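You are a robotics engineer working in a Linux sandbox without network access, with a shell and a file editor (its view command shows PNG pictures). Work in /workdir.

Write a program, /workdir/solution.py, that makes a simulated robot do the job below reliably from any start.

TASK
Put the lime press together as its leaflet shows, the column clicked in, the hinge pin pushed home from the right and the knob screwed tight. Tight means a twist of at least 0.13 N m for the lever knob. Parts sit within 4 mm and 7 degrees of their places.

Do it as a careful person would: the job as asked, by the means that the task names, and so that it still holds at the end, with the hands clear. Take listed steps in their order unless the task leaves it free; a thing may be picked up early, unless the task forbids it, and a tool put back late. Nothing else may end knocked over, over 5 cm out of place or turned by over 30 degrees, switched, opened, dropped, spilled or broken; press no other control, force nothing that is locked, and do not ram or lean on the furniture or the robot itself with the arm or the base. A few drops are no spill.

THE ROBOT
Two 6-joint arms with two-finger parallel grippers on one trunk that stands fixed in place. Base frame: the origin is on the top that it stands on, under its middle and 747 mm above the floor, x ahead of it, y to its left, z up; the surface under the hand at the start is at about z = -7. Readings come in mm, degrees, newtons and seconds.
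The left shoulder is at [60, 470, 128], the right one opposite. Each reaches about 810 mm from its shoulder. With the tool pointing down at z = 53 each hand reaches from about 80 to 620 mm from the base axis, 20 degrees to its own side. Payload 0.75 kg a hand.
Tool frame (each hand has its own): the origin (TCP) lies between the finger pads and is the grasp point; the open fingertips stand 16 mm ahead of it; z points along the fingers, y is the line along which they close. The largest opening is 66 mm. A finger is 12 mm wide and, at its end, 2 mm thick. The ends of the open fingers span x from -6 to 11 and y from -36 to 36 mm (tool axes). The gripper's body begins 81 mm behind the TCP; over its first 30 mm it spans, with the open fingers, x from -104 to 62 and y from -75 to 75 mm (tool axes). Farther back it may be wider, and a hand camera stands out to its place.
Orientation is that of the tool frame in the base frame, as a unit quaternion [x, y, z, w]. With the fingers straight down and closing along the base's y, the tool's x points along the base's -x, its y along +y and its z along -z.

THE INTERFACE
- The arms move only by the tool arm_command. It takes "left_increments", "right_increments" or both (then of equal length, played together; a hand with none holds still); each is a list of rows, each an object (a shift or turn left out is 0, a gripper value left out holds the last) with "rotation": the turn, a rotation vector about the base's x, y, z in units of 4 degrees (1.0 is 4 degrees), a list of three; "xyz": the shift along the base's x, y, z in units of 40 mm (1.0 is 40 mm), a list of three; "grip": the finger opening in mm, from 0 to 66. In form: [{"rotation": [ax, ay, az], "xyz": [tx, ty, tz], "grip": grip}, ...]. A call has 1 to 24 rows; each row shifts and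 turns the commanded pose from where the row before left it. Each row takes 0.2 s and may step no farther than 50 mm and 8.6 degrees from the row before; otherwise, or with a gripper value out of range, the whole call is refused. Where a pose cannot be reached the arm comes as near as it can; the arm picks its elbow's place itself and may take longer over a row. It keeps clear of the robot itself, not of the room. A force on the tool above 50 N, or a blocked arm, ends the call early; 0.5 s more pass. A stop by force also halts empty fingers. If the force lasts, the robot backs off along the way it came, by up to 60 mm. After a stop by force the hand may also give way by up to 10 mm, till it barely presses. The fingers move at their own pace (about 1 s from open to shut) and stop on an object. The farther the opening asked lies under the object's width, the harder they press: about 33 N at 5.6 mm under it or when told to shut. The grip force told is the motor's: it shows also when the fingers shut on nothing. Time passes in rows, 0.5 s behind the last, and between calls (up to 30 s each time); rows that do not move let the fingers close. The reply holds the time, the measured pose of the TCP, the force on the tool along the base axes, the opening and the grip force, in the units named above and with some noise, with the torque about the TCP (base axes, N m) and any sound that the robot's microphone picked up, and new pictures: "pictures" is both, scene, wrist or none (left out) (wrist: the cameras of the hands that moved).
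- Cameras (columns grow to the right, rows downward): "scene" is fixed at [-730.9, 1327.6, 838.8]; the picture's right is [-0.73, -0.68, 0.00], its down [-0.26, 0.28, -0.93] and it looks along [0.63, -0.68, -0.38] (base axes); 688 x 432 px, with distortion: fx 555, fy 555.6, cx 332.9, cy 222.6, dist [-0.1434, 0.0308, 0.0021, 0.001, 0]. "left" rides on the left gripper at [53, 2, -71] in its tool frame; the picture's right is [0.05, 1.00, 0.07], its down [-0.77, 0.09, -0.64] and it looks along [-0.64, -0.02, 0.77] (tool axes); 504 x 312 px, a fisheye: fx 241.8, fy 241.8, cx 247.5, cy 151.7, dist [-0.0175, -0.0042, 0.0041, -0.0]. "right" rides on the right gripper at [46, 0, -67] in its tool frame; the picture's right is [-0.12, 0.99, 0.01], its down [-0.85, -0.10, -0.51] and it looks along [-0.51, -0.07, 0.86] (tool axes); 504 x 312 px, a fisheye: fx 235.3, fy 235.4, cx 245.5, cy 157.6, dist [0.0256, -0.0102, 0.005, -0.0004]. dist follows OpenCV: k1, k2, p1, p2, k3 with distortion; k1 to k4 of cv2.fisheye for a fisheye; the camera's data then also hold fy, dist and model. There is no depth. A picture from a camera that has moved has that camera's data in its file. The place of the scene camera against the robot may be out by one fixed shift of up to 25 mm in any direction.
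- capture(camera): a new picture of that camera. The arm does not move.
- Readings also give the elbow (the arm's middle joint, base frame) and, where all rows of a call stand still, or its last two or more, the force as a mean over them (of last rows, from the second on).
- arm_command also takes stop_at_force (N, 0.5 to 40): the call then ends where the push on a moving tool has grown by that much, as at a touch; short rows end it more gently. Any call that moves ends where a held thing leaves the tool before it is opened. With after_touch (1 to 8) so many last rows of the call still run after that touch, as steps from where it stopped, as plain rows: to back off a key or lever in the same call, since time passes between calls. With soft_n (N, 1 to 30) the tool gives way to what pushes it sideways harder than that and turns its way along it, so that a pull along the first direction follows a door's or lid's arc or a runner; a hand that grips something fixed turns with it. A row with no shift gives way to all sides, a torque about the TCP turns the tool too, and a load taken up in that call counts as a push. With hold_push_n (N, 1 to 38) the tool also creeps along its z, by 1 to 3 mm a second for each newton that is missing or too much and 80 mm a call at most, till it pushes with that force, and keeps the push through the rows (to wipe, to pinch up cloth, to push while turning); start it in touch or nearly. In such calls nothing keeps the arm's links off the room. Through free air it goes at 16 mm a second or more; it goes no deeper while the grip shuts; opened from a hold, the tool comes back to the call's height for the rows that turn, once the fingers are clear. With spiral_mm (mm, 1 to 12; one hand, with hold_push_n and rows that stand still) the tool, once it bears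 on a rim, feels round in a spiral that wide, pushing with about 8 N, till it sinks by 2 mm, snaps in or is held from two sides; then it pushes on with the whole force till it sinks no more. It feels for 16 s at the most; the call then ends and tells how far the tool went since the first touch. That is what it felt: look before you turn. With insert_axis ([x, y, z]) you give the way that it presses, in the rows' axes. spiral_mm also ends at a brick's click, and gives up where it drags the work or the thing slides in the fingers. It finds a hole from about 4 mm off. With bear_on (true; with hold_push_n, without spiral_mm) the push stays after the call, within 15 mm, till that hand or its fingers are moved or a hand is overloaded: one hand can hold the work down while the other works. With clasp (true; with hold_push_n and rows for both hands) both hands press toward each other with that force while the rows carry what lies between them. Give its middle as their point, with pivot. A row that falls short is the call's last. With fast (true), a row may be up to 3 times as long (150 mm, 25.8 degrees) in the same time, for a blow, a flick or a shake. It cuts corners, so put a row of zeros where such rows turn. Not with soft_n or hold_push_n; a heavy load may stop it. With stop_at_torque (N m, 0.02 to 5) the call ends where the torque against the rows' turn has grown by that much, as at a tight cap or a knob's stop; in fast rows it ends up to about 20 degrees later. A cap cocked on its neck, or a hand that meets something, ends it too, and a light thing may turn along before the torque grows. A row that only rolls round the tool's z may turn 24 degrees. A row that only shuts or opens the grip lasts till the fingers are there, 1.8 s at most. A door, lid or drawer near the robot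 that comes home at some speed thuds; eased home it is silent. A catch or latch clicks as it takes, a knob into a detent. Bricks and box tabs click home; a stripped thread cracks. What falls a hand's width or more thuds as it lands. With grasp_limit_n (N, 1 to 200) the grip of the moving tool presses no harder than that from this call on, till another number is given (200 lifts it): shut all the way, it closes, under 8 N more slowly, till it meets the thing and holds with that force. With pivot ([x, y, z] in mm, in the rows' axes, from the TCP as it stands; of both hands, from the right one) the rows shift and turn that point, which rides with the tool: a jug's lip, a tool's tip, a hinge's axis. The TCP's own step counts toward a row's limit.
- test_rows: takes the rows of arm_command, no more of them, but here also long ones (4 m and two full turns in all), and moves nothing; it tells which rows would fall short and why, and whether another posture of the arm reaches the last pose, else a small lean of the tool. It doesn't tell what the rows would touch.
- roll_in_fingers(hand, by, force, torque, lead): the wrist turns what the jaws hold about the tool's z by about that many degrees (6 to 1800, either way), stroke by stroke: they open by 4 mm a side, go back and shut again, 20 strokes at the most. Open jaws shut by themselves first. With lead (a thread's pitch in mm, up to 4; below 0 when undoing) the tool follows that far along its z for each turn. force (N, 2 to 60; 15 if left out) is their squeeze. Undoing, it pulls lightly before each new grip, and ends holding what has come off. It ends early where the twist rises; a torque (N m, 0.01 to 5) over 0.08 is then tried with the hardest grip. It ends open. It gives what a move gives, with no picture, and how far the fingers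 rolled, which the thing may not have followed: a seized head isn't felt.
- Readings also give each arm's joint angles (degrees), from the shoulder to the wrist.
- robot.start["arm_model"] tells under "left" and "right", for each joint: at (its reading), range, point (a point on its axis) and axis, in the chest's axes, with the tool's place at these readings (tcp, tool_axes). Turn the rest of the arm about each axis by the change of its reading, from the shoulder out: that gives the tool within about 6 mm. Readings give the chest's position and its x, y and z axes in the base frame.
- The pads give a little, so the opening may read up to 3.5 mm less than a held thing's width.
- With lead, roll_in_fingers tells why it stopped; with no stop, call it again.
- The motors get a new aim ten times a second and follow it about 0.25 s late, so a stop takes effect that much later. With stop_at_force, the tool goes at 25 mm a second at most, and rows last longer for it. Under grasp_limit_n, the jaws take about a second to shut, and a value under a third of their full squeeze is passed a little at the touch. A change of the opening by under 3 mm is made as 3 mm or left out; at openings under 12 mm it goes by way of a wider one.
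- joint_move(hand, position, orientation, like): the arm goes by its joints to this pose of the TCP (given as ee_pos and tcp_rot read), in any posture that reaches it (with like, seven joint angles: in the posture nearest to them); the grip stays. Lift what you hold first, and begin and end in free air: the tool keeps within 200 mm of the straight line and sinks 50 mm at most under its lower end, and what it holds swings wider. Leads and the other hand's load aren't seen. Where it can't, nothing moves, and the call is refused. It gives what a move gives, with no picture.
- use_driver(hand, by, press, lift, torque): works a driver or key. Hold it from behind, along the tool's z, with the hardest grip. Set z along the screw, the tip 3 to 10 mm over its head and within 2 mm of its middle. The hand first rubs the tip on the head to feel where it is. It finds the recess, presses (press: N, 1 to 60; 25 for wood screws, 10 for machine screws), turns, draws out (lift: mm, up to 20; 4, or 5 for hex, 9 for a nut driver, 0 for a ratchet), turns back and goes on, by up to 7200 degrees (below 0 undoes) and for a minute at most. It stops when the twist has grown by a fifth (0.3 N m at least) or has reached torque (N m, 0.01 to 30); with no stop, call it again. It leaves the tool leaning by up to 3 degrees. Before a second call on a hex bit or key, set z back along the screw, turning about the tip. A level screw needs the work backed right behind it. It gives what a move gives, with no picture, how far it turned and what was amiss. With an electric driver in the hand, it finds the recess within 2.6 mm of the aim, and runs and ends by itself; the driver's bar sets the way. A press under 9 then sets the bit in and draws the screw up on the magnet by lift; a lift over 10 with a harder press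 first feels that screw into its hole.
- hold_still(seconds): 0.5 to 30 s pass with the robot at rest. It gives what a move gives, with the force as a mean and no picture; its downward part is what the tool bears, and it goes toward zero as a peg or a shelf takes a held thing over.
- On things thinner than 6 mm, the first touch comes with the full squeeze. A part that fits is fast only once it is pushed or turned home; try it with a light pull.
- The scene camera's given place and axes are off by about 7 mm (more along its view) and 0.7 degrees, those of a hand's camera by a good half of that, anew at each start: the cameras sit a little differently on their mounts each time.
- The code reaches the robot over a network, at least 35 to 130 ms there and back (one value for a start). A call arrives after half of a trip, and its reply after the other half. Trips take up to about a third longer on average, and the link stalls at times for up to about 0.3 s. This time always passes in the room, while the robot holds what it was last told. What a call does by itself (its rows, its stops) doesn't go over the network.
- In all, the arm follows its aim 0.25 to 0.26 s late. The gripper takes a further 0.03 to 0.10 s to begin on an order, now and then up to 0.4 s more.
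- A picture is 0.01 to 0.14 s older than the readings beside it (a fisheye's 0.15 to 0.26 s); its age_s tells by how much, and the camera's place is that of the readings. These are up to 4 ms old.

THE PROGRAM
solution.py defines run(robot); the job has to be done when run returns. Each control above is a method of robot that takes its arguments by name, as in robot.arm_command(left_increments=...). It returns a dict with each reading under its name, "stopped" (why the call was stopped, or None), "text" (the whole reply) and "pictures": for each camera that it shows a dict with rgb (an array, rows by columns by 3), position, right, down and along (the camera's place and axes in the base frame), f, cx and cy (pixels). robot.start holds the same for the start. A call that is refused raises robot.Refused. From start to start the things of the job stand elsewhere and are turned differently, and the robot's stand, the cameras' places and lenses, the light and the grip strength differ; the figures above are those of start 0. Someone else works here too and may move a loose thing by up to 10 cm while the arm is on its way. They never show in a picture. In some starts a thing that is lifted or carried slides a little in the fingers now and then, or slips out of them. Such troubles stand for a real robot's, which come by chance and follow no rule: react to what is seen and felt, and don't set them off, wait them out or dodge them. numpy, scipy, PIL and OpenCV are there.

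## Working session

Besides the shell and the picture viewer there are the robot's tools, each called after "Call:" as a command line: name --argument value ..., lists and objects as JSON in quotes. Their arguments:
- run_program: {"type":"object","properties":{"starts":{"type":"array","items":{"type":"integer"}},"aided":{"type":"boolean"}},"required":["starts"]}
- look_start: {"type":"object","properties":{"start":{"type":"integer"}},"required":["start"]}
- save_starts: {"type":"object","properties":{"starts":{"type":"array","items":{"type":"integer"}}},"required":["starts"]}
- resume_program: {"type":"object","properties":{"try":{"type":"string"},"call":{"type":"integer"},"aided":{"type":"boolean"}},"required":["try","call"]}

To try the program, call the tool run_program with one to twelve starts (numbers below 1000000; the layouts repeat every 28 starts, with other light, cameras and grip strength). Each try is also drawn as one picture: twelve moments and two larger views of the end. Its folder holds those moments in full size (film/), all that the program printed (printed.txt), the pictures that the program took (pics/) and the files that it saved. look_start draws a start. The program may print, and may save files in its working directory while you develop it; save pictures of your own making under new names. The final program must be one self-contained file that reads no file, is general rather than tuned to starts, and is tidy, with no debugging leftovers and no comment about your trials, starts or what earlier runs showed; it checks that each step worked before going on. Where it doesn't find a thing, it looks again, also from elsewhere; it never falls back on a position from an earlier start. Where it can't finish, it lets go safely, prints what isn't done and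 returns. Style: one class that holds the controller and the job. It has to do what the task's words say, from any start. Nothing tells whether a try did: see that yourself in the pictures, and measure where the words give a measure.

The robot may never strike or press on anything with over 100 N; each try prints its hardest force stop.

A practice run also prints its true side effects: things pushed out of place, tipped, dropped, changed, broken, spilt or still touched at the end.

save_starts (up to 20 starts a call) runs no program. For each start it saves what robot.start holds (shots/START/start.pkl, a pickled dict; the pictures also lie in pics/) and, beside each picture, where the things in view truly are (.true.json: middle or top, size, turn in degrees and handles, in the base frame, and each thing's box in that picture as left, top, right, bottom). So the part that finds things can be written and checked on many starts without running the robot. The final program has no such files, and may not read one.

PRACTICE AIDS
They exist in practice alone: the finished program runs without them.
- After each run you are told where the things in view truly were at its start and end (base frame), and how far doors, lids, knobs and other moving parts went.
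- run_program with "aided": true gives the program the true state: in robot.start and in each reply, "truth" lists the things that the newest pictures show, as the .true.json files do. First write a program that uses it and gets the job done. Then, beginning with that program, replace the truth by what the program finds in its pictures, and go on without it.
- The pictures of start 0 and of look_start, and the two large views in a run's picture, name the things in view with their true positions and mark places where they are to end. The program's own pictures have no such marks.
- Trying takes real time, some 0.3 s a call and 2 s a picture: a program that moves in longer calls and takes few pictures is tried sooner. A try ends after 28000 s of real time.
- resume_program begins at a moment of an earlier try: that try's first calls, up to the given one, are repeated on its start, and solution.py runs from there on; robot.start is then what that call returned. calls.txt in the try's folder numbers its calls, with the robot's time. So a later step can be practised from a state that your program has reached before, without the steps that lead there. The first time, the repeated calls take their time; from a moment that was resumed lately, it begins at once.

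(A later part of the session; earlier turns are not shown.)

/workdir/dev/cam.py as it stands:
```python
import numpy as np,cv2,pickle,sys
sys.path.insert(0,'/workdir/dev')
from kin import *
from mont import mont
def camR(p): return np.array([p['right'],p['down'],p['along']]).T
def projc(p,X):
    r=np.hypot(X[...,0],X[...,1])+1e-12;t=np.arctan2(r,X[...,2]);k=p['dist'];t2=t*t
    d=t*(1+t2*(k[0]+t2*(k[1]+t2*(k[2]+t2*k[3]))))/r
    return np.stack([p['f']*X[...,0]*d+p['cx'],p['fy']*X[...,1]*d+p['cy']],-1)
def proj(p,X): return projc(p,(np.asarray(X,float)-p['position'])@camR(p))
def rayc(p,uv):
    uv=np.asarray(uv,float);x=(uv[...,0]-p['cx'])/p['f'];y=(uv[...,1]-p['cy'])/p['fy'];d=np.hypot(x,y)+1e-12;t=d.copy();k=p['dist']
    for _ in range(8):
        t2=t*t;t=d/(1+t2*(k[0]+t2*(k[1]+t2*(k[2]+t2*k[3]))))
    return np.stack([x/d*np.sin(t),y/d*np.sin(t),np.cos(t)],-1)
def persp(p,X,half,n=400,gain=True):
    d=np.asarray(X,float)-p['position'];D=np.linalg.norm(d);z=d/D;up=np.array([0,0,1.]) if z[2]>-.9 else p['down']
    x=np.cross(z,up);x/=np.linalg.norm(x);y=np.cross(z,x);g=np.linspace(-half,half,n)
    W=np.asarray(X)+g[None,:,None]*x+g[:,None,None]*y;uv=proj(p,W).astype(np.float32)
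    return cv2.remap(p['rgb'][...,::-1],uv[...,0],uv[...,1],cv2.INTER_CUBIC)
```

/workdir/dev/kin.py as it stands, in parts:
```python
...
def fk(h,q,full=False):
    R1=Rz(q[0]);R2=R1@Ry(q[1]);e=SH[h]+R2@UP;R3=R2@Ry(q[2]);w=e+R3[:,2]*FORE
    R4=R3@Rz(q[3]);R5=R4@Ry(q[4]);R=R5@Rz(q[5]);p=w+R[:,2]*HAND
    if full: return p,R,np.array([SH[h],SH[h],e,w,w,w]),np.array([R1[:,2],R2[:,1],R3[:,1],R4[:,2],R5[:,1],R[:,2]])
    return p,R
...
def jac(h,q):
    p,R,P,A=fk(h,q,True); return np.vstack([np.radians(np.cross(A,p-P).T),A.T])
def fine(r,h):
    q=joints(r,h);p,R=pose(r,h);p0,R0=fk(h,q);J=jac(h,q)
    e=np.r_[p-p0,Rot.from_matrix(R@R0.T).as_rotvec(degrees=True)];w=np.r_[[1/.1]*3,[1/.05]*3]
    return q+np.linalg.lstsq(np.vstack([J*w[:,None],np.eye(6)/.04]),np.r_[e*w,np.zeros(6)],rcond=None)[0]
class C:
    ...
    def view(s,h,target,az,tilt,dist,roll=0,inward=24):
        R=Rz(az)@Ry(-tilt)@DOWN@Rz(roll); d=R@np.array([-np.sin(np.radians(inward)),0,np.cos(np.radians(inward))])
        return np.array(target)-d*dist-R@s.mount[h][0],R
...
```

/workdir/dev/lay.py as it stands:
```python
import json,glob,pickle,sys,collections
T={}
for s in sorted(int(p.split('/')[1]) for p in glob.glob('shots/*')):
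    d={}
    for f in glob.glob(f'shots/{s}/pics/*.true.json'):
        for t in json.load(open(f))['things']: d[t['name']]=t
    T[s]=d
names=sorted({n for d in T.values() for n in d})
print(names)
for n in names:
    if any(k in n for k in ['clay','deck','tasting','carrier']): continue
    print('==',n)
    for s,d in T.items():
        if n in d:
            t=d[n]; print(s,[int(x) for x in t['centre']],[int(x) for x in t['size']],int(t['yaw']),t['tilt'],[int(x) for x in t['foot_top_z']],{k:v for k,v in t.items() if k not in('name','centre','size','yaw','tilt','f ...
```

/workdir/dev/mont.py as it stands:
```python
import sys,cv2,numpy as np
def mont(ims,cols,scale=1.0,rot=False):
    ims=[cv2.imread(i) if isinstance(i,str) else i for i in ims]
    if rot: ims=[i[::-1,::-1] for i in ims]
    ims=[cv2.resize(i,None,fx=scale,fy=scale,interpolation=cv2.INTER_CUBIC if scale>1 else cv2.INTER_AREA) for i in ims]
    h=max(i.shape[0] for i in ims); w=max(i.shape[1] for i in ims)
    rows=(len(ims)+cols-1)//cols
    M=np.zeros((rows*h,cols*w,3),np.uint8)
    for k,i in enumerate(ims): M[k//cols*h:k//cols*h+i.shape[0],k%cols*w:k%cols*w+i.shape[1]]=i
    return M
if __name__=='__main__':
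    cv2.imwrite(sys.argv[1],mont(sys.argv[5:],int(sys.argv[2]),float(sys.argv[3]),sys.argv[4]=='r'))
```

View /tmp/a.png

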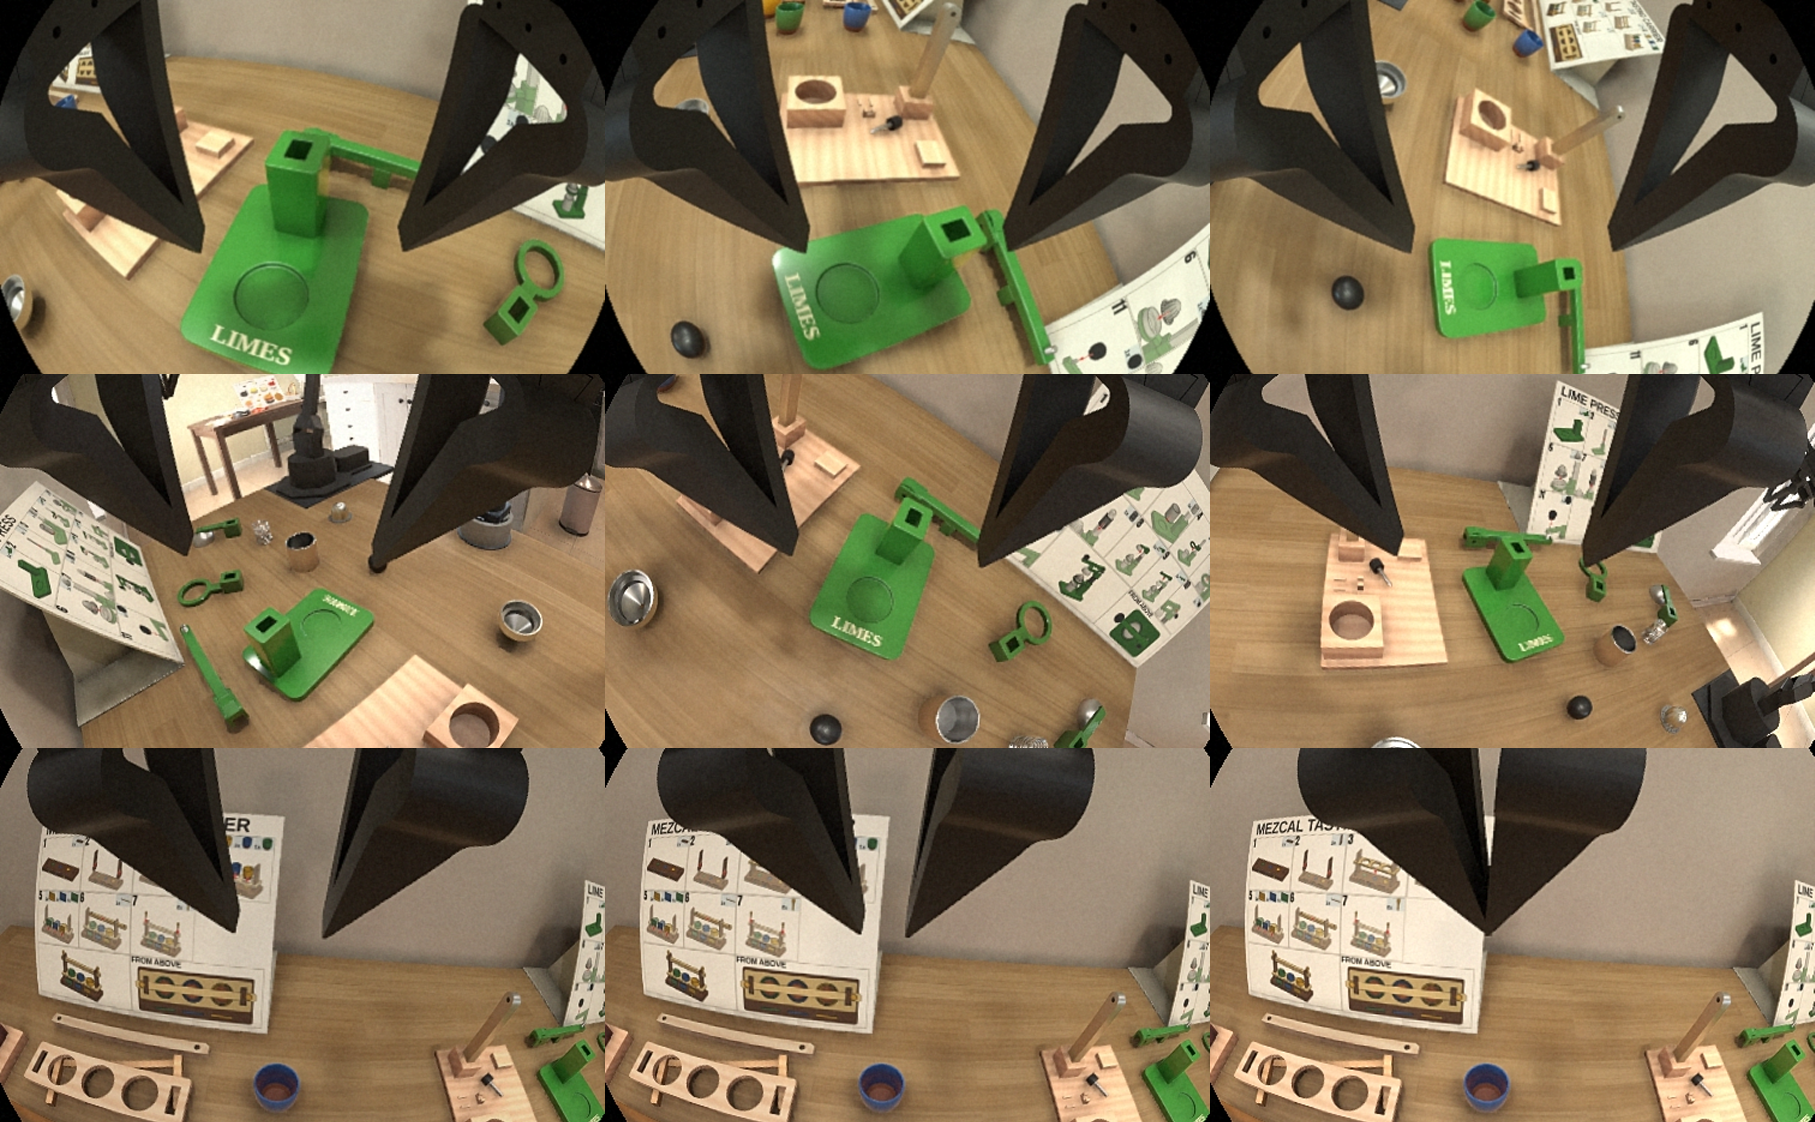

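```bash
cd /workdir/dev; cat > hyst2.py <<'E'
from cam import *
np.set_printoptions(precision=2,suppress=True,linewidth=200,sign=' ',floatmode='fixed')
L=pickle.load(open('../runs/006_start11/log.pkl','rb'));S=L['shots'];h='right'
n0=S[36]['n'];q0=S[0]['cmd']
for l in L['log'][n0:n0+16]+L['log'][n0+100:n0+114]:
    r=l[2];q=fine(r,h);J=jac(h,q);tau=np.degrees(J[:3]).T@r[h+'_force']/1000+J[3:].T@r[h+'_torque']
    print((l[1]-q0).sum(),q-q0,tau,r['time'])
E
python3 hyst2.py; cat /tmp/sfm6.txt
```

```text
0.25 [ 0.07  0.00  0.93  0.17 -0.26 -0.13] [-0.14  0.75  1.55 -0.03  0.87  0.04] 50.3
0.5 [ 0.24 -0.00  0.94  0.29 -0.25 -0.11] [-0.14  0.09  0.92 -0.15  0.69 -0.02] 51.1
0.75 [ 0.53  0.04  0.91  0.28 -0.25 -0.10] [-0.18  0.38  1.03 -0.11  0.64 -0.02] 51.8
1.0 [ 0.76  0.00  0.89  0.33 -0.23 -0.04] [-0.32  0.69  1.02 -0.16  0.60  0.01] 52.6
1.25 [ 0.94  0.04  0.90  0.36 -0.27 -0.03] [-0.01  0.17  0.74 -0.04  0.60  0.00] 53.3
1.5 [ 1.47  0.03  0.89  0.03 -0.47  0.04] [-0.21 -0.33 -0.83 -0.05 -0.34 -0.02] 54.1
1.75 [ 1.52  0.02  0.92  0.07 -0.55 -0.12] [-0.43 -0.60 -0.72 -0.23 -0.17 -0.00] 54.9
2.0 [ 1.78  0.03  0.89  0.08 -0.50 -0.10] [-0.00  0.20  0.55 -0.05  0.22 -0.03] 55.6
1.75 [ 1.77  0.03  0.90  0.16 -0.35 -0.34] [-0.16  0.63  1.51 -0.10  0.75 -0.02] 56.4
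1.5 [ 1.76  0.05  0.89  0.14 -0.29 -0.28] [-0.37 -0.12  0.45 -0.17  0.47  0.00] 57.1
1.25 [ 1.43  0.03  0.90  0.16 -0.27 -0.22] [ 0.35  0.82  1.09  0.08  0.52 -0.03] 57.9
1.0 [ 1.26  0.01  0.93  0.17 -0.26 -0.23] [ 0.06  0.07  0.41  0.01  0.31  0.01] 58.7
0.75 [ 0.86  0.02  0.92  0.16 -0.32 -0.21] [ 0.24 -0.10  0.26  0.02  0.35 -0.03] 59.4
0.5 [ 0.64  0.04  0.89  0.18 -0.35 -0.25] [ 0.25 -0.20  0.13  0.07  0.32  0.00] 60.2
0.25 [ 0.42  0.01  0.93  0.24 -0.36 -0.24] [-0.42  0.33  1.07 -0.19  0.69 -0.00] 60.9
0.0 [-0.06 -0.04  0.97  0.31 -0.39 -0.31] [ 0.83  0.42  0.95  0.28  0.56 -0.01] 61.7
0.25 [-0.18 -0.04  0.88  0.25 -0.30 -0.20] [-0.02  0.62  1.46 -0.06  0.71 -0.01] 126.8
0.5 [-0.18 -0.04  0.88  0.25 -0.30 -0.20] [ 0.06  0.08  0.22 -0.05  0.09 -0.02] 127.6
0.75 [-0.18 -0.06  0.87  0.24  0.31 -0.24] [-0.12  0.83  1.85 -0.07  0.90 -0.01] 128.3
1.0 [-0.18 -0.06  0.87  0.24  0.31 -0.24] [-0.03  0.53  0.98  0.02  0.38  0.04] 129.3
1.25 [-0.18 -0.07  0.86  0.26  0.93 -0.24] [ 0.16  0.29  1.49  0.02  0.90  0.01] 130.1
1.5 [-0.18 -0.07  0.86  0.26  0.93 -0.24] [-0.06  0.63  0.92 -0.01  0.31  0.03] 130.9
1.75 [-0.18 -0.07  0.86  0.26  0.93 -0.24] [-0.06  0.34  0.40 -0.03  0.03 -0.02] 131.6
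2.0 [-0.19 -0.04  0.68  0.28  1.71 -0.19] [ 0.28  0.85  1.94  0.05  0.98 -0.03] 132.4
1.75 [-0.18 -0.06  0.71  0.27  1.73 -0.22] [-0.13  0.94  1.84 -0.06  0.86  0.01] 133.1
1.5 [-0.15 -0.06  0.70  0.28  1.73 -0.21] [ 0.08  0.80  1.44 -0.03  0.83 -0.01] 133.9
1.25 [-0.18 -0.05  0.69  0.15  1.12 -0.11] [-0.10 -0.31 -0.39  0.03 -0.05  0.02] 134.6
1.0 [-0.15 -0.05  0.69  0.10  1.12 -0.09] [-0.69  0.57  1.55 -0.19  0.94  0.01] 135.4
0.75 [-0.15 -0.06  0.69  0.17  0.44 -0.05] [ 0.05 -0.38 -0.58 -0.04 -0.15 -0.02] 136.2
0.5 [-0.14 -0.06  0.69  0.18  0.32 -0.05] [-0.02 -0.02 -0.35 -0.08 -0.19 -0.02] 136.9
```

```bash
cd /workdir/dev; while pgrep -f sfm.py >/dev/null; do sleep 3; done; tail -2 /tmp/sfm6.txt; cat > kfit.py <<'E'
from cam import *
from scipy.optimize import least_squares
np.set_printoptions(precision=2,suppress=True,linewidth=200,sign=' ',floatmode='fixed')
d=sys.argv[1];L=pickle.load(open(d+'/log.pkl','rb'));S=L['shots'];P,R,H=pickle.load(open(d+'/sfm.pkl','rb'))
def campose(s,dq,m):
    h=s['cam'];q=s['q'];p0,R0=fk(h,q);p,Q=fk(h,q+dq);pic=s['pic']
    return p+Q@(R0.T@(pic['position']-p0)+m[:3]),Q@Rot.from_rotvec(m[3:],degrees=True).as_matrix()@R0.T@camR(pic)
def grav(h,q):
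    p,Q,O,A=fk(h,q,True);t=np.zeros(6)
    for m,c,n in [(.8,O[0]+.7*(O[2]-O[0]),2),(.75,O[2]+.6*(O[3]-O[2]),3),(.8,O[3]+Q[:,2]*95+Q[:,0]*8,6)]:
        t[:n]+=(np.cross(c-O[:n],[0,0,-9.81e-3*m])*A[:n]).sum(1)
    return t
for s in S: s['q']=fine(s['read'],s['cam']);s['t']=grav(s['cam'],s['q'])
use=[i for i,s in enumerate(S) if s['tag']!='f']
def err(x,i):
    s=S[i];k=7+12*(s['cam']=='left');p,Q=campose(s,x[k:k+6]+x[31:37]*s['t']+x[37:43]*np.tanh(s['t']/.05),x[k+6:k+12]);G=Rot.from_rotvec(x[3:6],degrees=True).as_matrix()
    return np.r_[G@(P[i]-[300,0,200])*(1+x[6]/100)+[300,0,200]+x[:3]-p,Rot.from_matrix(G@R[i]@Q.T).as_rotvec(degrees=True)]
for sk,sb in [(1e-3,1e-3),(1,1e-3),(1,1)]:
    sig=np.r_[[50]*7,([2]*6+[4]*3+[.4]*3)*2,[sk]*6,[sb]*6]
    r=least_squares(lambda x:np.r_[np.concatenate([err(x,i)/[1,1,1,.2,.2,.2] for i in use[36:]]),x/sig],np.zeros(43),loss='soft_l1',max_nfev=25);x=r.x
    E=np.array([err(x,i) for i in use]);print(x[:7],x[7:19],x[19:31],x[31:],np.median(np.abs(E[36:]),0)*1.48,sep='\n')
for i in use[:77]:
    s=S[i];p,Q,O,A=fk(s['cam'],s['q'],True);J=np.vstack([np.radians(np.cross(A,s['pic']['position']-O).T),A.T])
    if i<37 or i%2: print(s['tag'],s['q'].round(0).astype(int),np.linalg.solve(J,E[i]),s['t'][1:])
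E
python3 kfit.py ../runs/006_start11
```

```text
Still running in the background as job /tmp/bash_jobs.1000/2422af3e35ee (pid 1494).
```

```bash
kill -- -$(cat /tmp/bash_jobs.1000/2422af3e35ee/pid); ps aux | grep python | cut -c1-150 | head; tail -2 /tmp/sfm6.txt; ls /workdir/dev
```

```text
agent     2045  0.0  0.0   4320  2648 ?        S    16:04   0:00 grep python
 4471 5088 5219 4285 5884  292 2474  119 2497  144 2751  129 3027]
0.19533133008497117 0.9282981056452527
__pycache__
cam.py
hyst.py
hyst2.py
kfit.py
kin.py
lay.py
mont.py
sfm.pybash: kill: (-1494) - No such process
```

```bash
cat /tmp/bash_jobs.1000/2422af3e35ee/stdout | tail -n +3 | sed 's/^h. \[.[^]]*\]/h/' | cut -c1-120; cat /tmp/bash_jobs.1000/2422af3e35ee/stderr; ls /workdir/dev
```

```text
[-0.91 -2.89  0.65 -0.75  0.64 -2.31  1.79]
[-0.79 -0.67  0.74  0.09  0.19  3.00  0.10  1.72 -4.77 -0.12  0.20  0.05]
[ 0.49 -0.47  0.56 -3.19 -2.26  1.94  9.80  1.08 -2.32 -0.23  0.08  0.04]
[-0.00  0.00 -0.00 -0.00 -0.00 -0.00 -0.00 -0.00  0.00 -0.00 -0.00 -0.00]
[ 0.53  0.37  0.54  0.05  0.07  0.06]
[-0.93 -2.85  0.76 -0.74  0.63 -2.31  1.78]
[-0.78 -0.67  0.87  0.09  0.19  3.00  0.09  1.73 -4.82 -0.12  0.20  0.05]
[ 0.49 -0.48  0.70 -3.18 -2.25  1.94  9.77  1.08 -2.42 -0.24  0.07  0.04]
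[-0.00  0.00 -0.03 -0.05 -0.06  0.03  0.00 -0.00  0.00 -0.00  0.00  0.00]
[ 0.53  0.37  0.52  0.06  0.07  0.06]
[-0.92 -2.86  0.72 -0.74  0.63 -2.30  1.77]
[-0.78 -0.48  0.62  0.09  0.19  3.00  0.09  1.73 -4.79 -0.12  0.20  0.05]
[ 0.49 -0.28  0.46 -3.19 -2.27  1.94  9.75  1.08 -2.40 -0.24  0.06  0.04]
[-0.00 -0.00 -0.04 -0.00 -0.14 -0.01 -0.00 -0.19  0.27 -0.01  0.02  0.01]
[ 0.55  0.38  0.52  0.05  0.07  0.06]
h [ 53  18  81   0  71  21] [-0.02  0.01 -0.11  0.04  0.18 -0.02] [ 6.82  3.69 -0.02  0.06 -0.00]
h [-0.01 -0.03 -0.01  0.01  0.07  0.00] [ 6.83  3.69 -0.02  0.06 -0.00]
h [ 0.02 -0.05  0.09 -0.05 -0.03  0.03] [ 6.83  3.69 -0.02  0.07 -0.00]
h [-0.04  0.02 -0.08  0.05  0.14 -0.03] [ 6.83  3.69 -0.03  0.07 -0.00]
h [ 0.08 -0.05  0.04 -0.15 -0.02  0.14] [ 6.82  3.69 -0.02  0.07 -0.00]
h [ 0.08 -0.05  0.10 -0.12 -0.06  0.15] [ 6.84  3.69 -0.02  0.07 -0.00]
h [ 0.09 -0.11  0.20 -0.14 -0.17  0.14] [ 6.84  3.69 -0.02  0.07 -0.00]
h [-0.01 -0.06  0.10 -0.03 -0.04  0.04] [ 7.05  3.62 -0.02  0.03 -0.00]
h [ 0.03 -0.09  0.18 -0.06 -0.13  0.08] [ 7.05  3.62 -0.02  0.03 -0.00]
h [-0.04 -0.03  0.06  0.03  0.01 -0.04] [ 6.94  3.66 -0.02  0.05 -0.00]
h [ 0.02 -0.09  0.14 -0.02 -0.07  0.05] [ 6.76  3.73 -0.02  0.08 -0.00]
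h [ 0.03 -0.08  0.13 -0.07 -0.08  0.04] [ 6.76  3.73 -0.02  0.09 -0.00]
h [ 0.13 -0.16  0.31 -0.20 -0.25  0.20] [ 6.85  3.70 -0.02  0.07 -0.00]
h [ 0.00 -0.04  0.05 -0.02 -0.01  0.27] [ 6.78  3.64 -0.02  0.04 -0.00]
h [-0.01  0.03 -0.05  0.01  0.09 -0.04] [ 6.80  3.65 -0.02  0.04 -0.00]
h [ 0.08 -0.07  0.14 -0.08 -0.10  0.12] [ 6.83  3.69 -0.02  0.06 -0.00]
h [ 0.04 -0.09  0.15 -0.04 -0.07  0.06] [ 6.92  3.76 -0.02  0.11 -0.01]
h [ 0.04 -0.07  0.10 -0.06 -0.03  0.09] [ 6.91  3.74 -0.02  0.09 -0.00]
h [ 0.08 -0.11  0.22 -0.13 -0.16  0.11] [ 6.89  3.72 -0.02  0.08 -0.00]
h [-0.00 -0.02  0.04 -0.02  0.02  0.01] [ 6.88  3.71 -0.06  0.08 -0.01]
h [ 0.03 -0.01 -0.00 -0.04  0.06  0.06] [ 6.88  3.71 -0.04  0.07 -0.01]
h [ 0.11 -0.12  0.24 -0.17 -0.17  0.19] [ 6.87  3.70 -0.02  0.07 -0.00]
h [ 0.09 -0.02  0.10 -0.08 -0.11  0.11] [ 6.87  3.70  0.01  0.07 -0.00]
h [-0.03 -0.04  0.02  0.03  0.06 -0.03] [ 6.87  3.70 -0.00  0.07 -0.00]
h [ 0.03 -0.08  0.13 -0.08 -0.06  0.07] [ 6.87  3.70 -0.02  0.07 -0.00]
h [ 0.02 -0.02 -0.02 -0.05  0.09  0.07] [ 6.83  3.66 -0.02  0.03 -0.00]
h [-0.00 -0.03  0.08 -0.05 -0.04  0.02] [ 6.84  3.67 -0.02  0.05 -0.00]
h [ 0.09 -0.09  0.20 -0.14 -0.17  0.14] [ 6.86  3.69 -0.02  0.06 -0.00]
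h [ 0.04 -0.05  0.11 -0.04 -0.04  0.03] [ 6.90  3.73 -0.02  0.10 -0.00]
h [ 0.04 -0.03  0.04 -0.05  0.02  0.09] [ 6.89  3.71 -0.02  0.09 -0.00]
h [ 0.01 -0.00  0.00 -0.00  0.07  0.02] [ 6.86  3.69 -0.02  0.07 -0.00]
h [ 0.04 -0.01 -0.04 -0.02  0.12  0.04] [ 6.86  3.69 -0.03  0.07 -0.00]
h [-0.02 -0.02 -0.01  0.01  0.13 -0.00] [ 6.86  3.69 -0.02  0.07 -0.00]
h [-0.02 -0.01  0.01  0.00  0.04 -0.02] [ 6.86  3.69 -0.02  0.07 -0.00]
h [-0.01 -0.07  0.13 -0.02 -0.04 -0.01] [ 6.86  3.69 -0.02  0.06 -0.00]
h [-0.01 -0.04  0.04  0.01  0.03  0.02] [ 6.86  3.69 -0.02  0.06 -0.00]
h [-0.04  0.00 -0.04  0.03  0.07 -0.03] [ 6.86  3.69 -0.02  0.06 -0.00]
g [ 96  53  30 -46 111 123] [ 0.11 -0.89  1.80  0.15 -0.66  0.71] [ 9.19  3.48  0.47 -0.07 -0.02]
g [  58   22   39    2  106   97] [-0.08  0.09 -0.18  0.06  0.12 -0.14] [ 6.86  3.38 -0.07  0.17 -0.01]
g [ 31  22  69  23  88 -58] [-0.03  0.15 -0.16 -0.01  0.09  0.01] [ 7.17  3.66 -0.24 -0.02 -0.01]
g [ 62  27  39  -6 118  41] [ 0.00 -0.15  0.30  0.15 -0.16 -0.01] [ 7.19  3.27  0.02 -0.10  0.01]
g [ 85  13  81 -39  92  -6] [ 0.01 -0.07 -0.03  0.01  0.07 -0.12] [ 6.14  3.55  0.47 -0.11  0.04]
g [ 88  11 102 -59  80   3] [-0.02 -0.16  0.00  0.12 -0.03 -0.21] [ 5.67  3.29  0.59 -0.26  0.05]
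g [ 74  12  65 -15 100  70] [ 0.03 -0.07  0.13 -0.02 -0.10 -0.01] [ 6.12  3.60  0.13  0.02  0.00]
g [ 48  19  49   1 112 -18] [ 0.08 -0.16  0.33 -0.06 -0.22  0.10] [ 6.57  3.36  0.01 -0.07 -0.00]
g [ 53  19  68   9  84  62] [-0.10  0.13 -0.28  0.09  0.27 -0.05] [ 6.94  3.76 -0.18  0.09 -0.01]
g [61 14 74 -9 84 57] [-0.05  0.02 -0.13  0.07  0.13 -0.11] [ 6.46  3.75  0.07  0.07 -0.00]
g [ -4 -28 143  51  69 -85] [ 0.43 -0.21 -0.18 -0.18 -0.13  0.83] [ 1.59  3.37 -0.46 -0.14 -0.02]
g [  40   24   55   13   91 -128] [-0.01  0.08 -0.04 -0.01  0.01  0.01] [ 7.41  3.78 -0.12  0.17  0.02]
g [ 80   1 108 -38  65  51] [ 0.00  0.05 -0.07 -0.00  0.04  0.04] [ 4.89  3.55  0.36 -0.01  0.02]
g [ 71  19  46  -3 101 101] [-0.16  0.06 -0.28  0.18  0.23 -0.15] [ 6.75  3.53 -0.02  0.19 -0.02]
g [ 52  33  43  -4 112 -29] [ 0.05 -0.27  0.57 -0.02 -0.37  0.12] [ 7.80  3.41  0.08 -0.16 -0.00]
g [ 67  12  56  -9 111  28] [ 0.04 -0.23  0.34 -0.03 -0.22  0.01] [ 5.90  3.37  0.07 -0.04  0.01]
g [ 29  15  89  34  72 -81] [-0.11  0.23 -0.26  0.01  0.23 -0.04] [ 6.40  3.64 -0.34  0.01 -0.00]
g [ 44 -18 133  27  31 -47] [-0.19 -0.09  0.11  0.38  0.06 -0.48] [ 2.97  3.74 -0.14  0.33  0.00]
g [ 29 -11 103  17  67 -63] [ 0.02  0.06 -0.10 -0.02  0.06  0.10] [ 3.93  3.92 -0.15  0.23  0.01]
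g [ 78  -2  99 -22  68  84] [-0.03 -0.08  0.03  0.08  0.01 -0.13] [ 4.81  3.83  0.21  0.16 -0.01]
__pycache__
cam.py
hyst.py
hyst2.py
kfit.py
kin.py
lay.py
mont.py
sfm.py
```

```bash
cd /workdir; mkdir -p src
cat > src/a_geometry.py <<'E'
"""Puts the lime press together with two arms and their hand cameras.

The arms first calibrate themselves from a survey of the table.  Parts are found and measured by
fitting the edges of their shapes to the pictures, also while they are held.  Lengths are in mm and
angles in degrees; a pose is a 4 x 4 matrix.
"""
import itertools
from types import SimpleNamespace as Record

import cv2
import numpy as np
from scipy import ndimage
from scipy.spatial.transform import Rotation

# ---------------------------------------------------------------- poses


def shift(x=0.0, y=0.0, z=0.0):
    pose = np.eye(4)
    pose[:3, 3] = x, y, z
    return pose


def turn(axis, angle):
    i, j = {"x": (1, 2), "y": (2, 0), "z": (0, 1)}[axis]
    pose = np.eye(4)
    pose[i, i] = pose[j, j] = np.cos(np.radians(angle))
    pose[j, i] = np.sin(np.radians(angle))
    pose[i, j] = -pose[j, i]
    return pose


def pose_of(position, axes):
    pose = shift(*position)
    pose[:3, :3] = axes
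    return pose


def from_six(six):
    """The pose with this shift and this rotation vector."""
    return pose_of(six[:3], cv2.Rodrigues(np.radians(six[3:]))[0])


def to_six(pose):
    return np.r_[pose[:3, 3], Rotation.from_matrix(pose[:3, :3]).as_rotvec(degrees=True)]


def inverse(pose):
    return pose_of(-pose[:3, 3] @ pose[:3, :3], pose[:3, :3].T)


def apply(pose, points):
    return np.asarray(points) @ pose[:3, :3].T + pose[:3, 3]


def step_between(a, b):
    """Shift and rotation vector, along the world's axes, that lead from pose a to pose b."""
    return np.r_[b[:3, 3] - a[:3, 3], to_six(b @ inverse(a))[3:]]


def stepped(pose, six):
    return pose_of(pose[:3, 3] + six[:3], from_six(six)[:3, :3] @ pose[:3, :3])


def norm(vectors):
    return np.sqrt(np.sum(np.square(vectors), axis=-1))


def unit(vectors):
    return vectors / (norm(vectors)[..., None] + 1e-12)


def dot(a, b):
    return np.sum(a * b, axis=-1)


def wrap(angle):
    return (angle + 180) % 360 - 180


def heading(vector):
    return np.degrees(np.arctan2(vector[1], vector[0]))


def angle_between(a, b):
    return np.degrees(np.arccos(np.clip(dot(unit(a), unit(b)), -1, 1)))


# ---------------------------------------------------------------- arms

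HANDS = ("left", "right")
OTHER = {"left": "right", "right": "left"}
SHOULDER = {"left": np.array([60.0, 470, 128]), "right": np.array([60.0, -470, 128])}
JOINT_SIGN = {"left": np.array([-1, 1, 1, -1, 1, -1]), "right": np.ones(6)}
JOINT_LOW = np.array([-175.0, -104, 2, -175, -105, -175])
JOINT_HIGH = np.array([175.0, 70, 178, 175, 126, 175])
UPPER_ARM = np.array([59.6, 0, 300])
FOREARM = 300.0
HAND_LENGTH = 199.7
UP = np.array([0.0, 0, 1])
DOWN = turn("y", 180)


def link_poses(hand, q):
    """The frames behind each of the six joints; the last is the tool's."""
    waist = shift(*SHOULDER[hand]) @ turn("z", q[0])
    upper = waist @ turn("y", q[1])
    elbow = upper @ shift(*UPPER_ARM) @ turn("y", q[2])
    forearm = elbow @ shift(z=FOREARM) @ turn("z", q[3])
    wrist = forearm @ turn("y", q[4])
    return waist, upper, elbow, forearm, wrist, wrist @ turn("z", q[5]) @ shift(z=HAND_LENGTH)


def forward(hand, q):
    return link_poses(hand, q)[-1]


def jacobian(hand, q):
    """Shift and turn of the tool for one degree of each joint."""
    links = link_poses(hand, q)
    axes = np.array([link[:3, k] for link, k in zip(links, (2, 1, 1, 2, 1, 2))])
    levers = np.array([links[-1][:3, 3] - link[:3, 3] for link in links])
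    return np.vstack([np.radians(np.cross(axes, levers).T), axes.T])


def joints_for(hand, tool, margin=0.0):
    """Joint angles with the elbow up and the wrist bent down, or None out of reach."""
    wrist = tool[:3, 3] - tool[:3, 2] * HAND_LENGTH - SHOULDER[hand]
    reach, upper = norm(wrist), norm(UPPER_ARM)
    if not 100 < reach < upper + FOREARM - 1 - margin:
        return None
    crank = np.degrees(np.arctan2(UPPER_ARM[0], UPPER_ARM[2]))
    lift = np.arccos((upper ** 2 + reach ** 2 - FOREARM ** 2) / (2 * upper * reach))
    bend = np.arccos((upper ** 2 + FOREARM ** 2 - reach ** 2) / (2 * upper * FOREARM))
    q = [heading(wrist), np.degrees(np.arctan2(norm(wrist[:2]), wrist[2]) - lift) - crank,
         180 - np.degrees(bend) + crank]
    rest = (turn("z", q[0]) @ turn("y", q[1] + q[2])).T @ tool
    q = np.array(q + [heading(rest[:2, 2]), np.degrees(np.arccos(np.clip(rest[2, 2], -1, 1))),
                      heading((-rest[2, 0], rest[2, 1]))])
    return q if (q > JOINT_LOW + margin).all() and (q < JOINT_HIGH - margin).all() else None


def read_tool(reply, hand):
    return pose_of(reply[hand + "_ee_pos"], Rotation.from_quat(reply[hand + "_tcp_rot"]).as_matrix())


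def read_joints(reply, hand):
    """The joint readings, made finer with the help of the tool's reading."""
    q = np.delete(reply[hand + "_joint angles"], 2) * JOINT_SIGN[hand]
    weight = np.repeat([10.0, 20.0], 3)
    miss = step_between(forward(hand, q), read_tool(reply, hand))
    system = np.vstack([jacobian(hand, q) * weight[:, None], 25 * np.eye(6)])
    return q + np.linalg.lstsq(system, np.r_[miss * weight, np.zeros(6)], rcond=None)[0]


# ---------------------------------------------------------------- fisheye cameras


def distortion(lens, angle):
    square, k = angle * angle, lens.dist
    return 1 + square * (k[0] + square * (k[1] + square * (k[2] + square * k[3])))


def pixels(lens, points):
    """Where points, given in the camera's frame, show in the picture."""
    radius = norm(points[..., :2]) + 1e-9
    angle = np.minimum(np.arctan2(radius, points[..., 2]), 1.5)
    return points[..., :2] * (angle * distortion(lens, angle) / radius)[..., None] * lens.focal + lens.centre


def rays(lens, spots):
    flat = (np.asarray(spots, float) - lens.centre) / lens.focal
    angle = radius = norm(flat) + 1e-9
    for _ in range(6):
        angle = radius / distortion(lens, angle)
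    return np.concatenate([flat * (np.sin(angle) / radius)[..., None], np.cos(angle)[..., None]], axis=-1)


def project(view, points):
    return pixels(view.lens, apply(inverse(view.pose), points))


def sample(image, spots, how=cv2.INTER_LINEAR):
    spots = spots.astype(np.float32)
    return cv2.remap(image, spots[..., 0], spots[..., 1], how, borderMode=cv2.BORDER_REPLICATE)


def lens_of(picture):
    return Record(focal=np.array([picture["f"], picture["fy"]]), centre=np.array([picture["cx"], picture["cy"]]),
                  dist=np.array(picture["dist"]))


def camera_pose(picture):
    axes = np.array([picture["right"], picture["down"], picture["along"]]).T
    return pose_of(picture["position"], Rotation.from_matrix(axes).as_matrix())

E
cat > dev/kfit2.py <<'E'
import pickle,sys
exec(open('/workdir/src/a_geometry.py').read())
import scipy.sparse as sp
np.set_printoptions(precision=3,suppress=True,linewidth=200,sign=' ',floatmode='fixed')
S=[];M=[]
for d in ['005_start11','006_start11']:
    m=np.load(f'../runs/{d}/matches.npy');m[:,:2]+=len(S);M.append(m);S+=pickle.load(open(f'../runs/{d}/log.pkl','rb'))['shots']
M=np.vstack(M)
def grav(h,q):
    Lk=link_poses(h,q);O=np.array([l[:3,3] for l in Lk]);A=np.array([l[:3,k] for l,k in zip(Lk,(2,1,1,2,1,2))]);Q=Lk[-1][:3,:3];t=np.zeros(6)
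    for m,c,n in [(.8,O[0]+.7*(O[2]-O[0]),2),(.75,O[2]+.6*(O[3]-O[2]),3),(.8,O[3]+Q[:,2]*95-Q[:,0]*8,6)]:
        t[:n]+=(np.cross(c-O[:n],[0,0,-9.81e-3*m])*A[:n]).sum(1)
    return t
for s in S:
    h=s['cam'];s['q']=read_joints(s['read'],h);s['t']=grav(h,s['q']);s['m']=inverse(forward(h,s['q']))@camera_pose(s['pic'])
MT={}
for h in HANDS:
    A=np.array([to_six(s['m']) for s in S if s['cam']==h]);print(A.mean(0),A.std(0));MT[h]=from_six(A.mean(0))
Pn=np.array([s['pic']['position'] for s in S]);I=M[:,0].astype(int);J=M[:,1].astype(int);tag=np.array([s['tag'] in('h0','h1','h2','h3','h4','h5','f') for s in S])
k=(norm(Pn[I]-Pn[J])>20)&~tag[I]&~tag[J];M=M[k];I=I[k];J=J[k];print(len(M))
def cams(x):
    return np.array([forward(s['cam'],s['q']+x[k:k+6]+x[24:30]*s['t']+x[30:36]*np.tanh(s['t']/.05))@s['m']@from_six(x[k+6:k+12]) for s in S for k in [12*(s['cam']=='right')]])
def res(x):
    C=cams(x);a=M[:,2:5].copy();b=M[:,5:8].copy()
    for r,idx in((a,I),(b,J)):
        for n,h in enumerate(HANDS):
            k=np.array([s['cam']==h for s in S])[idx];l=lens_of([s for s in S if s['cam']==h][0]['pic']);u=pixels(l,r[k]);l.centre=l.centre+x[36+3*n:38+3*n];l.focal=l.focal+x[38+3*n];r[k]=rays(l,u)
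    u=np.einsum('nij,nj->ni',C[I,:3,:3],a);v=np.einsum('nij,nj->ni',C[J,:3,:3],b);t=C[J,:3,3]-C[I,:3,3]
    return dot(np.cross(u,v),t)/np.sqrt((np.cross(t,u)**2).sum(1)+(np.cross(t,v)**2).sum(1))*250
x=np.zeros(42);out=[]
for sk,sb,si,scs in [(1e-6,1e-6,1e-6,[10,4,2,1,.5,.5]),(1,1e-6,1e-6,[.5]*3),(1,1,1e-6,[.5]*3),(1,1e-6,2,[.5]*4)]:
    sig=np.r_[([2]*6+[4]*3+[.4]*3)*2,[sk]*6,[sb]*6,[si]*6]
    for sc in scs:
        r=res(x);w=1/(1+(r/sc)**2)**2/sc**2;A=np.array([(res(x+e*1e-3)-r)*1e3 if g>1e-5 else 0*r for e,g in zip(np.eye(42),sig)]).T
        H=A.T@(A*w[:,None])+np.diag(sig**-2.);x-=np.linalg.solve(H,A.T@(w*r)+x/sig**2)
    print(np.median(np.abs(res(x))),x[:12],x[12:24],x[24:],np.sqrt(np.diag(np.linalg.inv(H)))[24:],sep='\n');out.append((x.copy(),cams(x)))
pickle.dump((out,MT),open('cal11.pkl','wb'))
E
cd dev; time python3 kfit2.py
```

```text
[ 53.691 -10.360 -69.009 -24.112 -26.937  84.135] [ 0.127  0.151  0.134  0.032  0.046  0.045]
[ 47.486   4.695 -66.691 -25.204 -31.229  87.616] [ 0.148  0.145  0.149  0.043  0.041  0.037]
154081
0.24887163070515955
[ 0.667 -0.247  0.306 -3.320 -2.155  2.864  0.850 -7.421 -7.061 -0.006  0.575 -0.467]
[-0.888 -0.458  0.670  0.087  0.144  2.151  1.968  2.595 -3.903  0.244 -0.385  0.769]
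[ 0.000  0.000  0.000  0.000  0.000  0.000  0.000  0.000  0.000  0.000  0.000  0.000  0.000  0.000  0.000  0.000  0.000  0.000]
[ 0.000  0.000  0.000  0.000  0.000  0.000  0.000  0.000  0.000  0.000  0.000  0.000  0.000  0.000  0.000  0.000  0.000  0.000]
0.24164415302803172
[ 0.599 -0.535  0.531 -3.345 -2.179  2.446  1.027 -7.123 -7.868 -0.014  0.401 -0.207]
[-0.767 -0.700  0.801  0.083  0.175  2.035  2.083  3.112 -4.539  0.254 -0.473  0.887]
[ 0.000  0.018 -0.012 -0.113 -0.133 -0.774  0.000  0.000  0.000  0.000  0.000  0.000  0.000  0.000  0.000  0.000  0.000  0.000]
[ 1.000  0.001  0.003  0.009  0.010  0.083  0.000  0.000  0.000  0.000  0.000  0.000  0.000  0.000  0.000  0.000  0.000  0.000]
0.2402828617868011
[ 0.586 -0.416  0.327 -3.347 -2.186  2.404  1.034 -7.142 -7.887 -0.016  0.386 -0.186]
[-0.744 -0.556  0.573  0.081  0.178  1.948  2.162  3.160 -4.639  0.252 -0.531  0.965]
[ 0.000  0.022 -0.016 -0.175 -0.133 -0.951  0.000 -0.195  0.267  0.020 -0.003  0.007  0.000  0.000  0.000  0.000  0.000  0.000]
[ 1.000  0.001  0.003  0.009  0.013  0.743  1.000  0.816  0.816  0.001  0.002  0.041  0.000  0.000  0.000  0.000  0.000  0.000]
0.2427854657297229
[ 0.586 -0.485  0.506 -3.366 -2.157  2.568  0.590 -7.484 -8.523  0.224  0.292 -0.372]
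[-0.716 -0.686  0.811  0.085  0.173  2.113  1.989  3.306 -5.261  0.207 -0.430  0.830]
[ 0.000  0.020 -0.020 -0.138 -0.139 -1.338  0.000 -0.000  0.000  0.000  0.000  0.000 -0.962 -1.347  0.351 -0.023  0.270  0.506]
[ 1.000  0.001  0.003  0.009  0.010  0.101  0.000  0.000  0.000  0.000  0.000  0.000  0.105  0.107  0.074  0.074  0.069  0.041]
real	0m46.287s
user	0m45.749s
sys	0m1.138s
```

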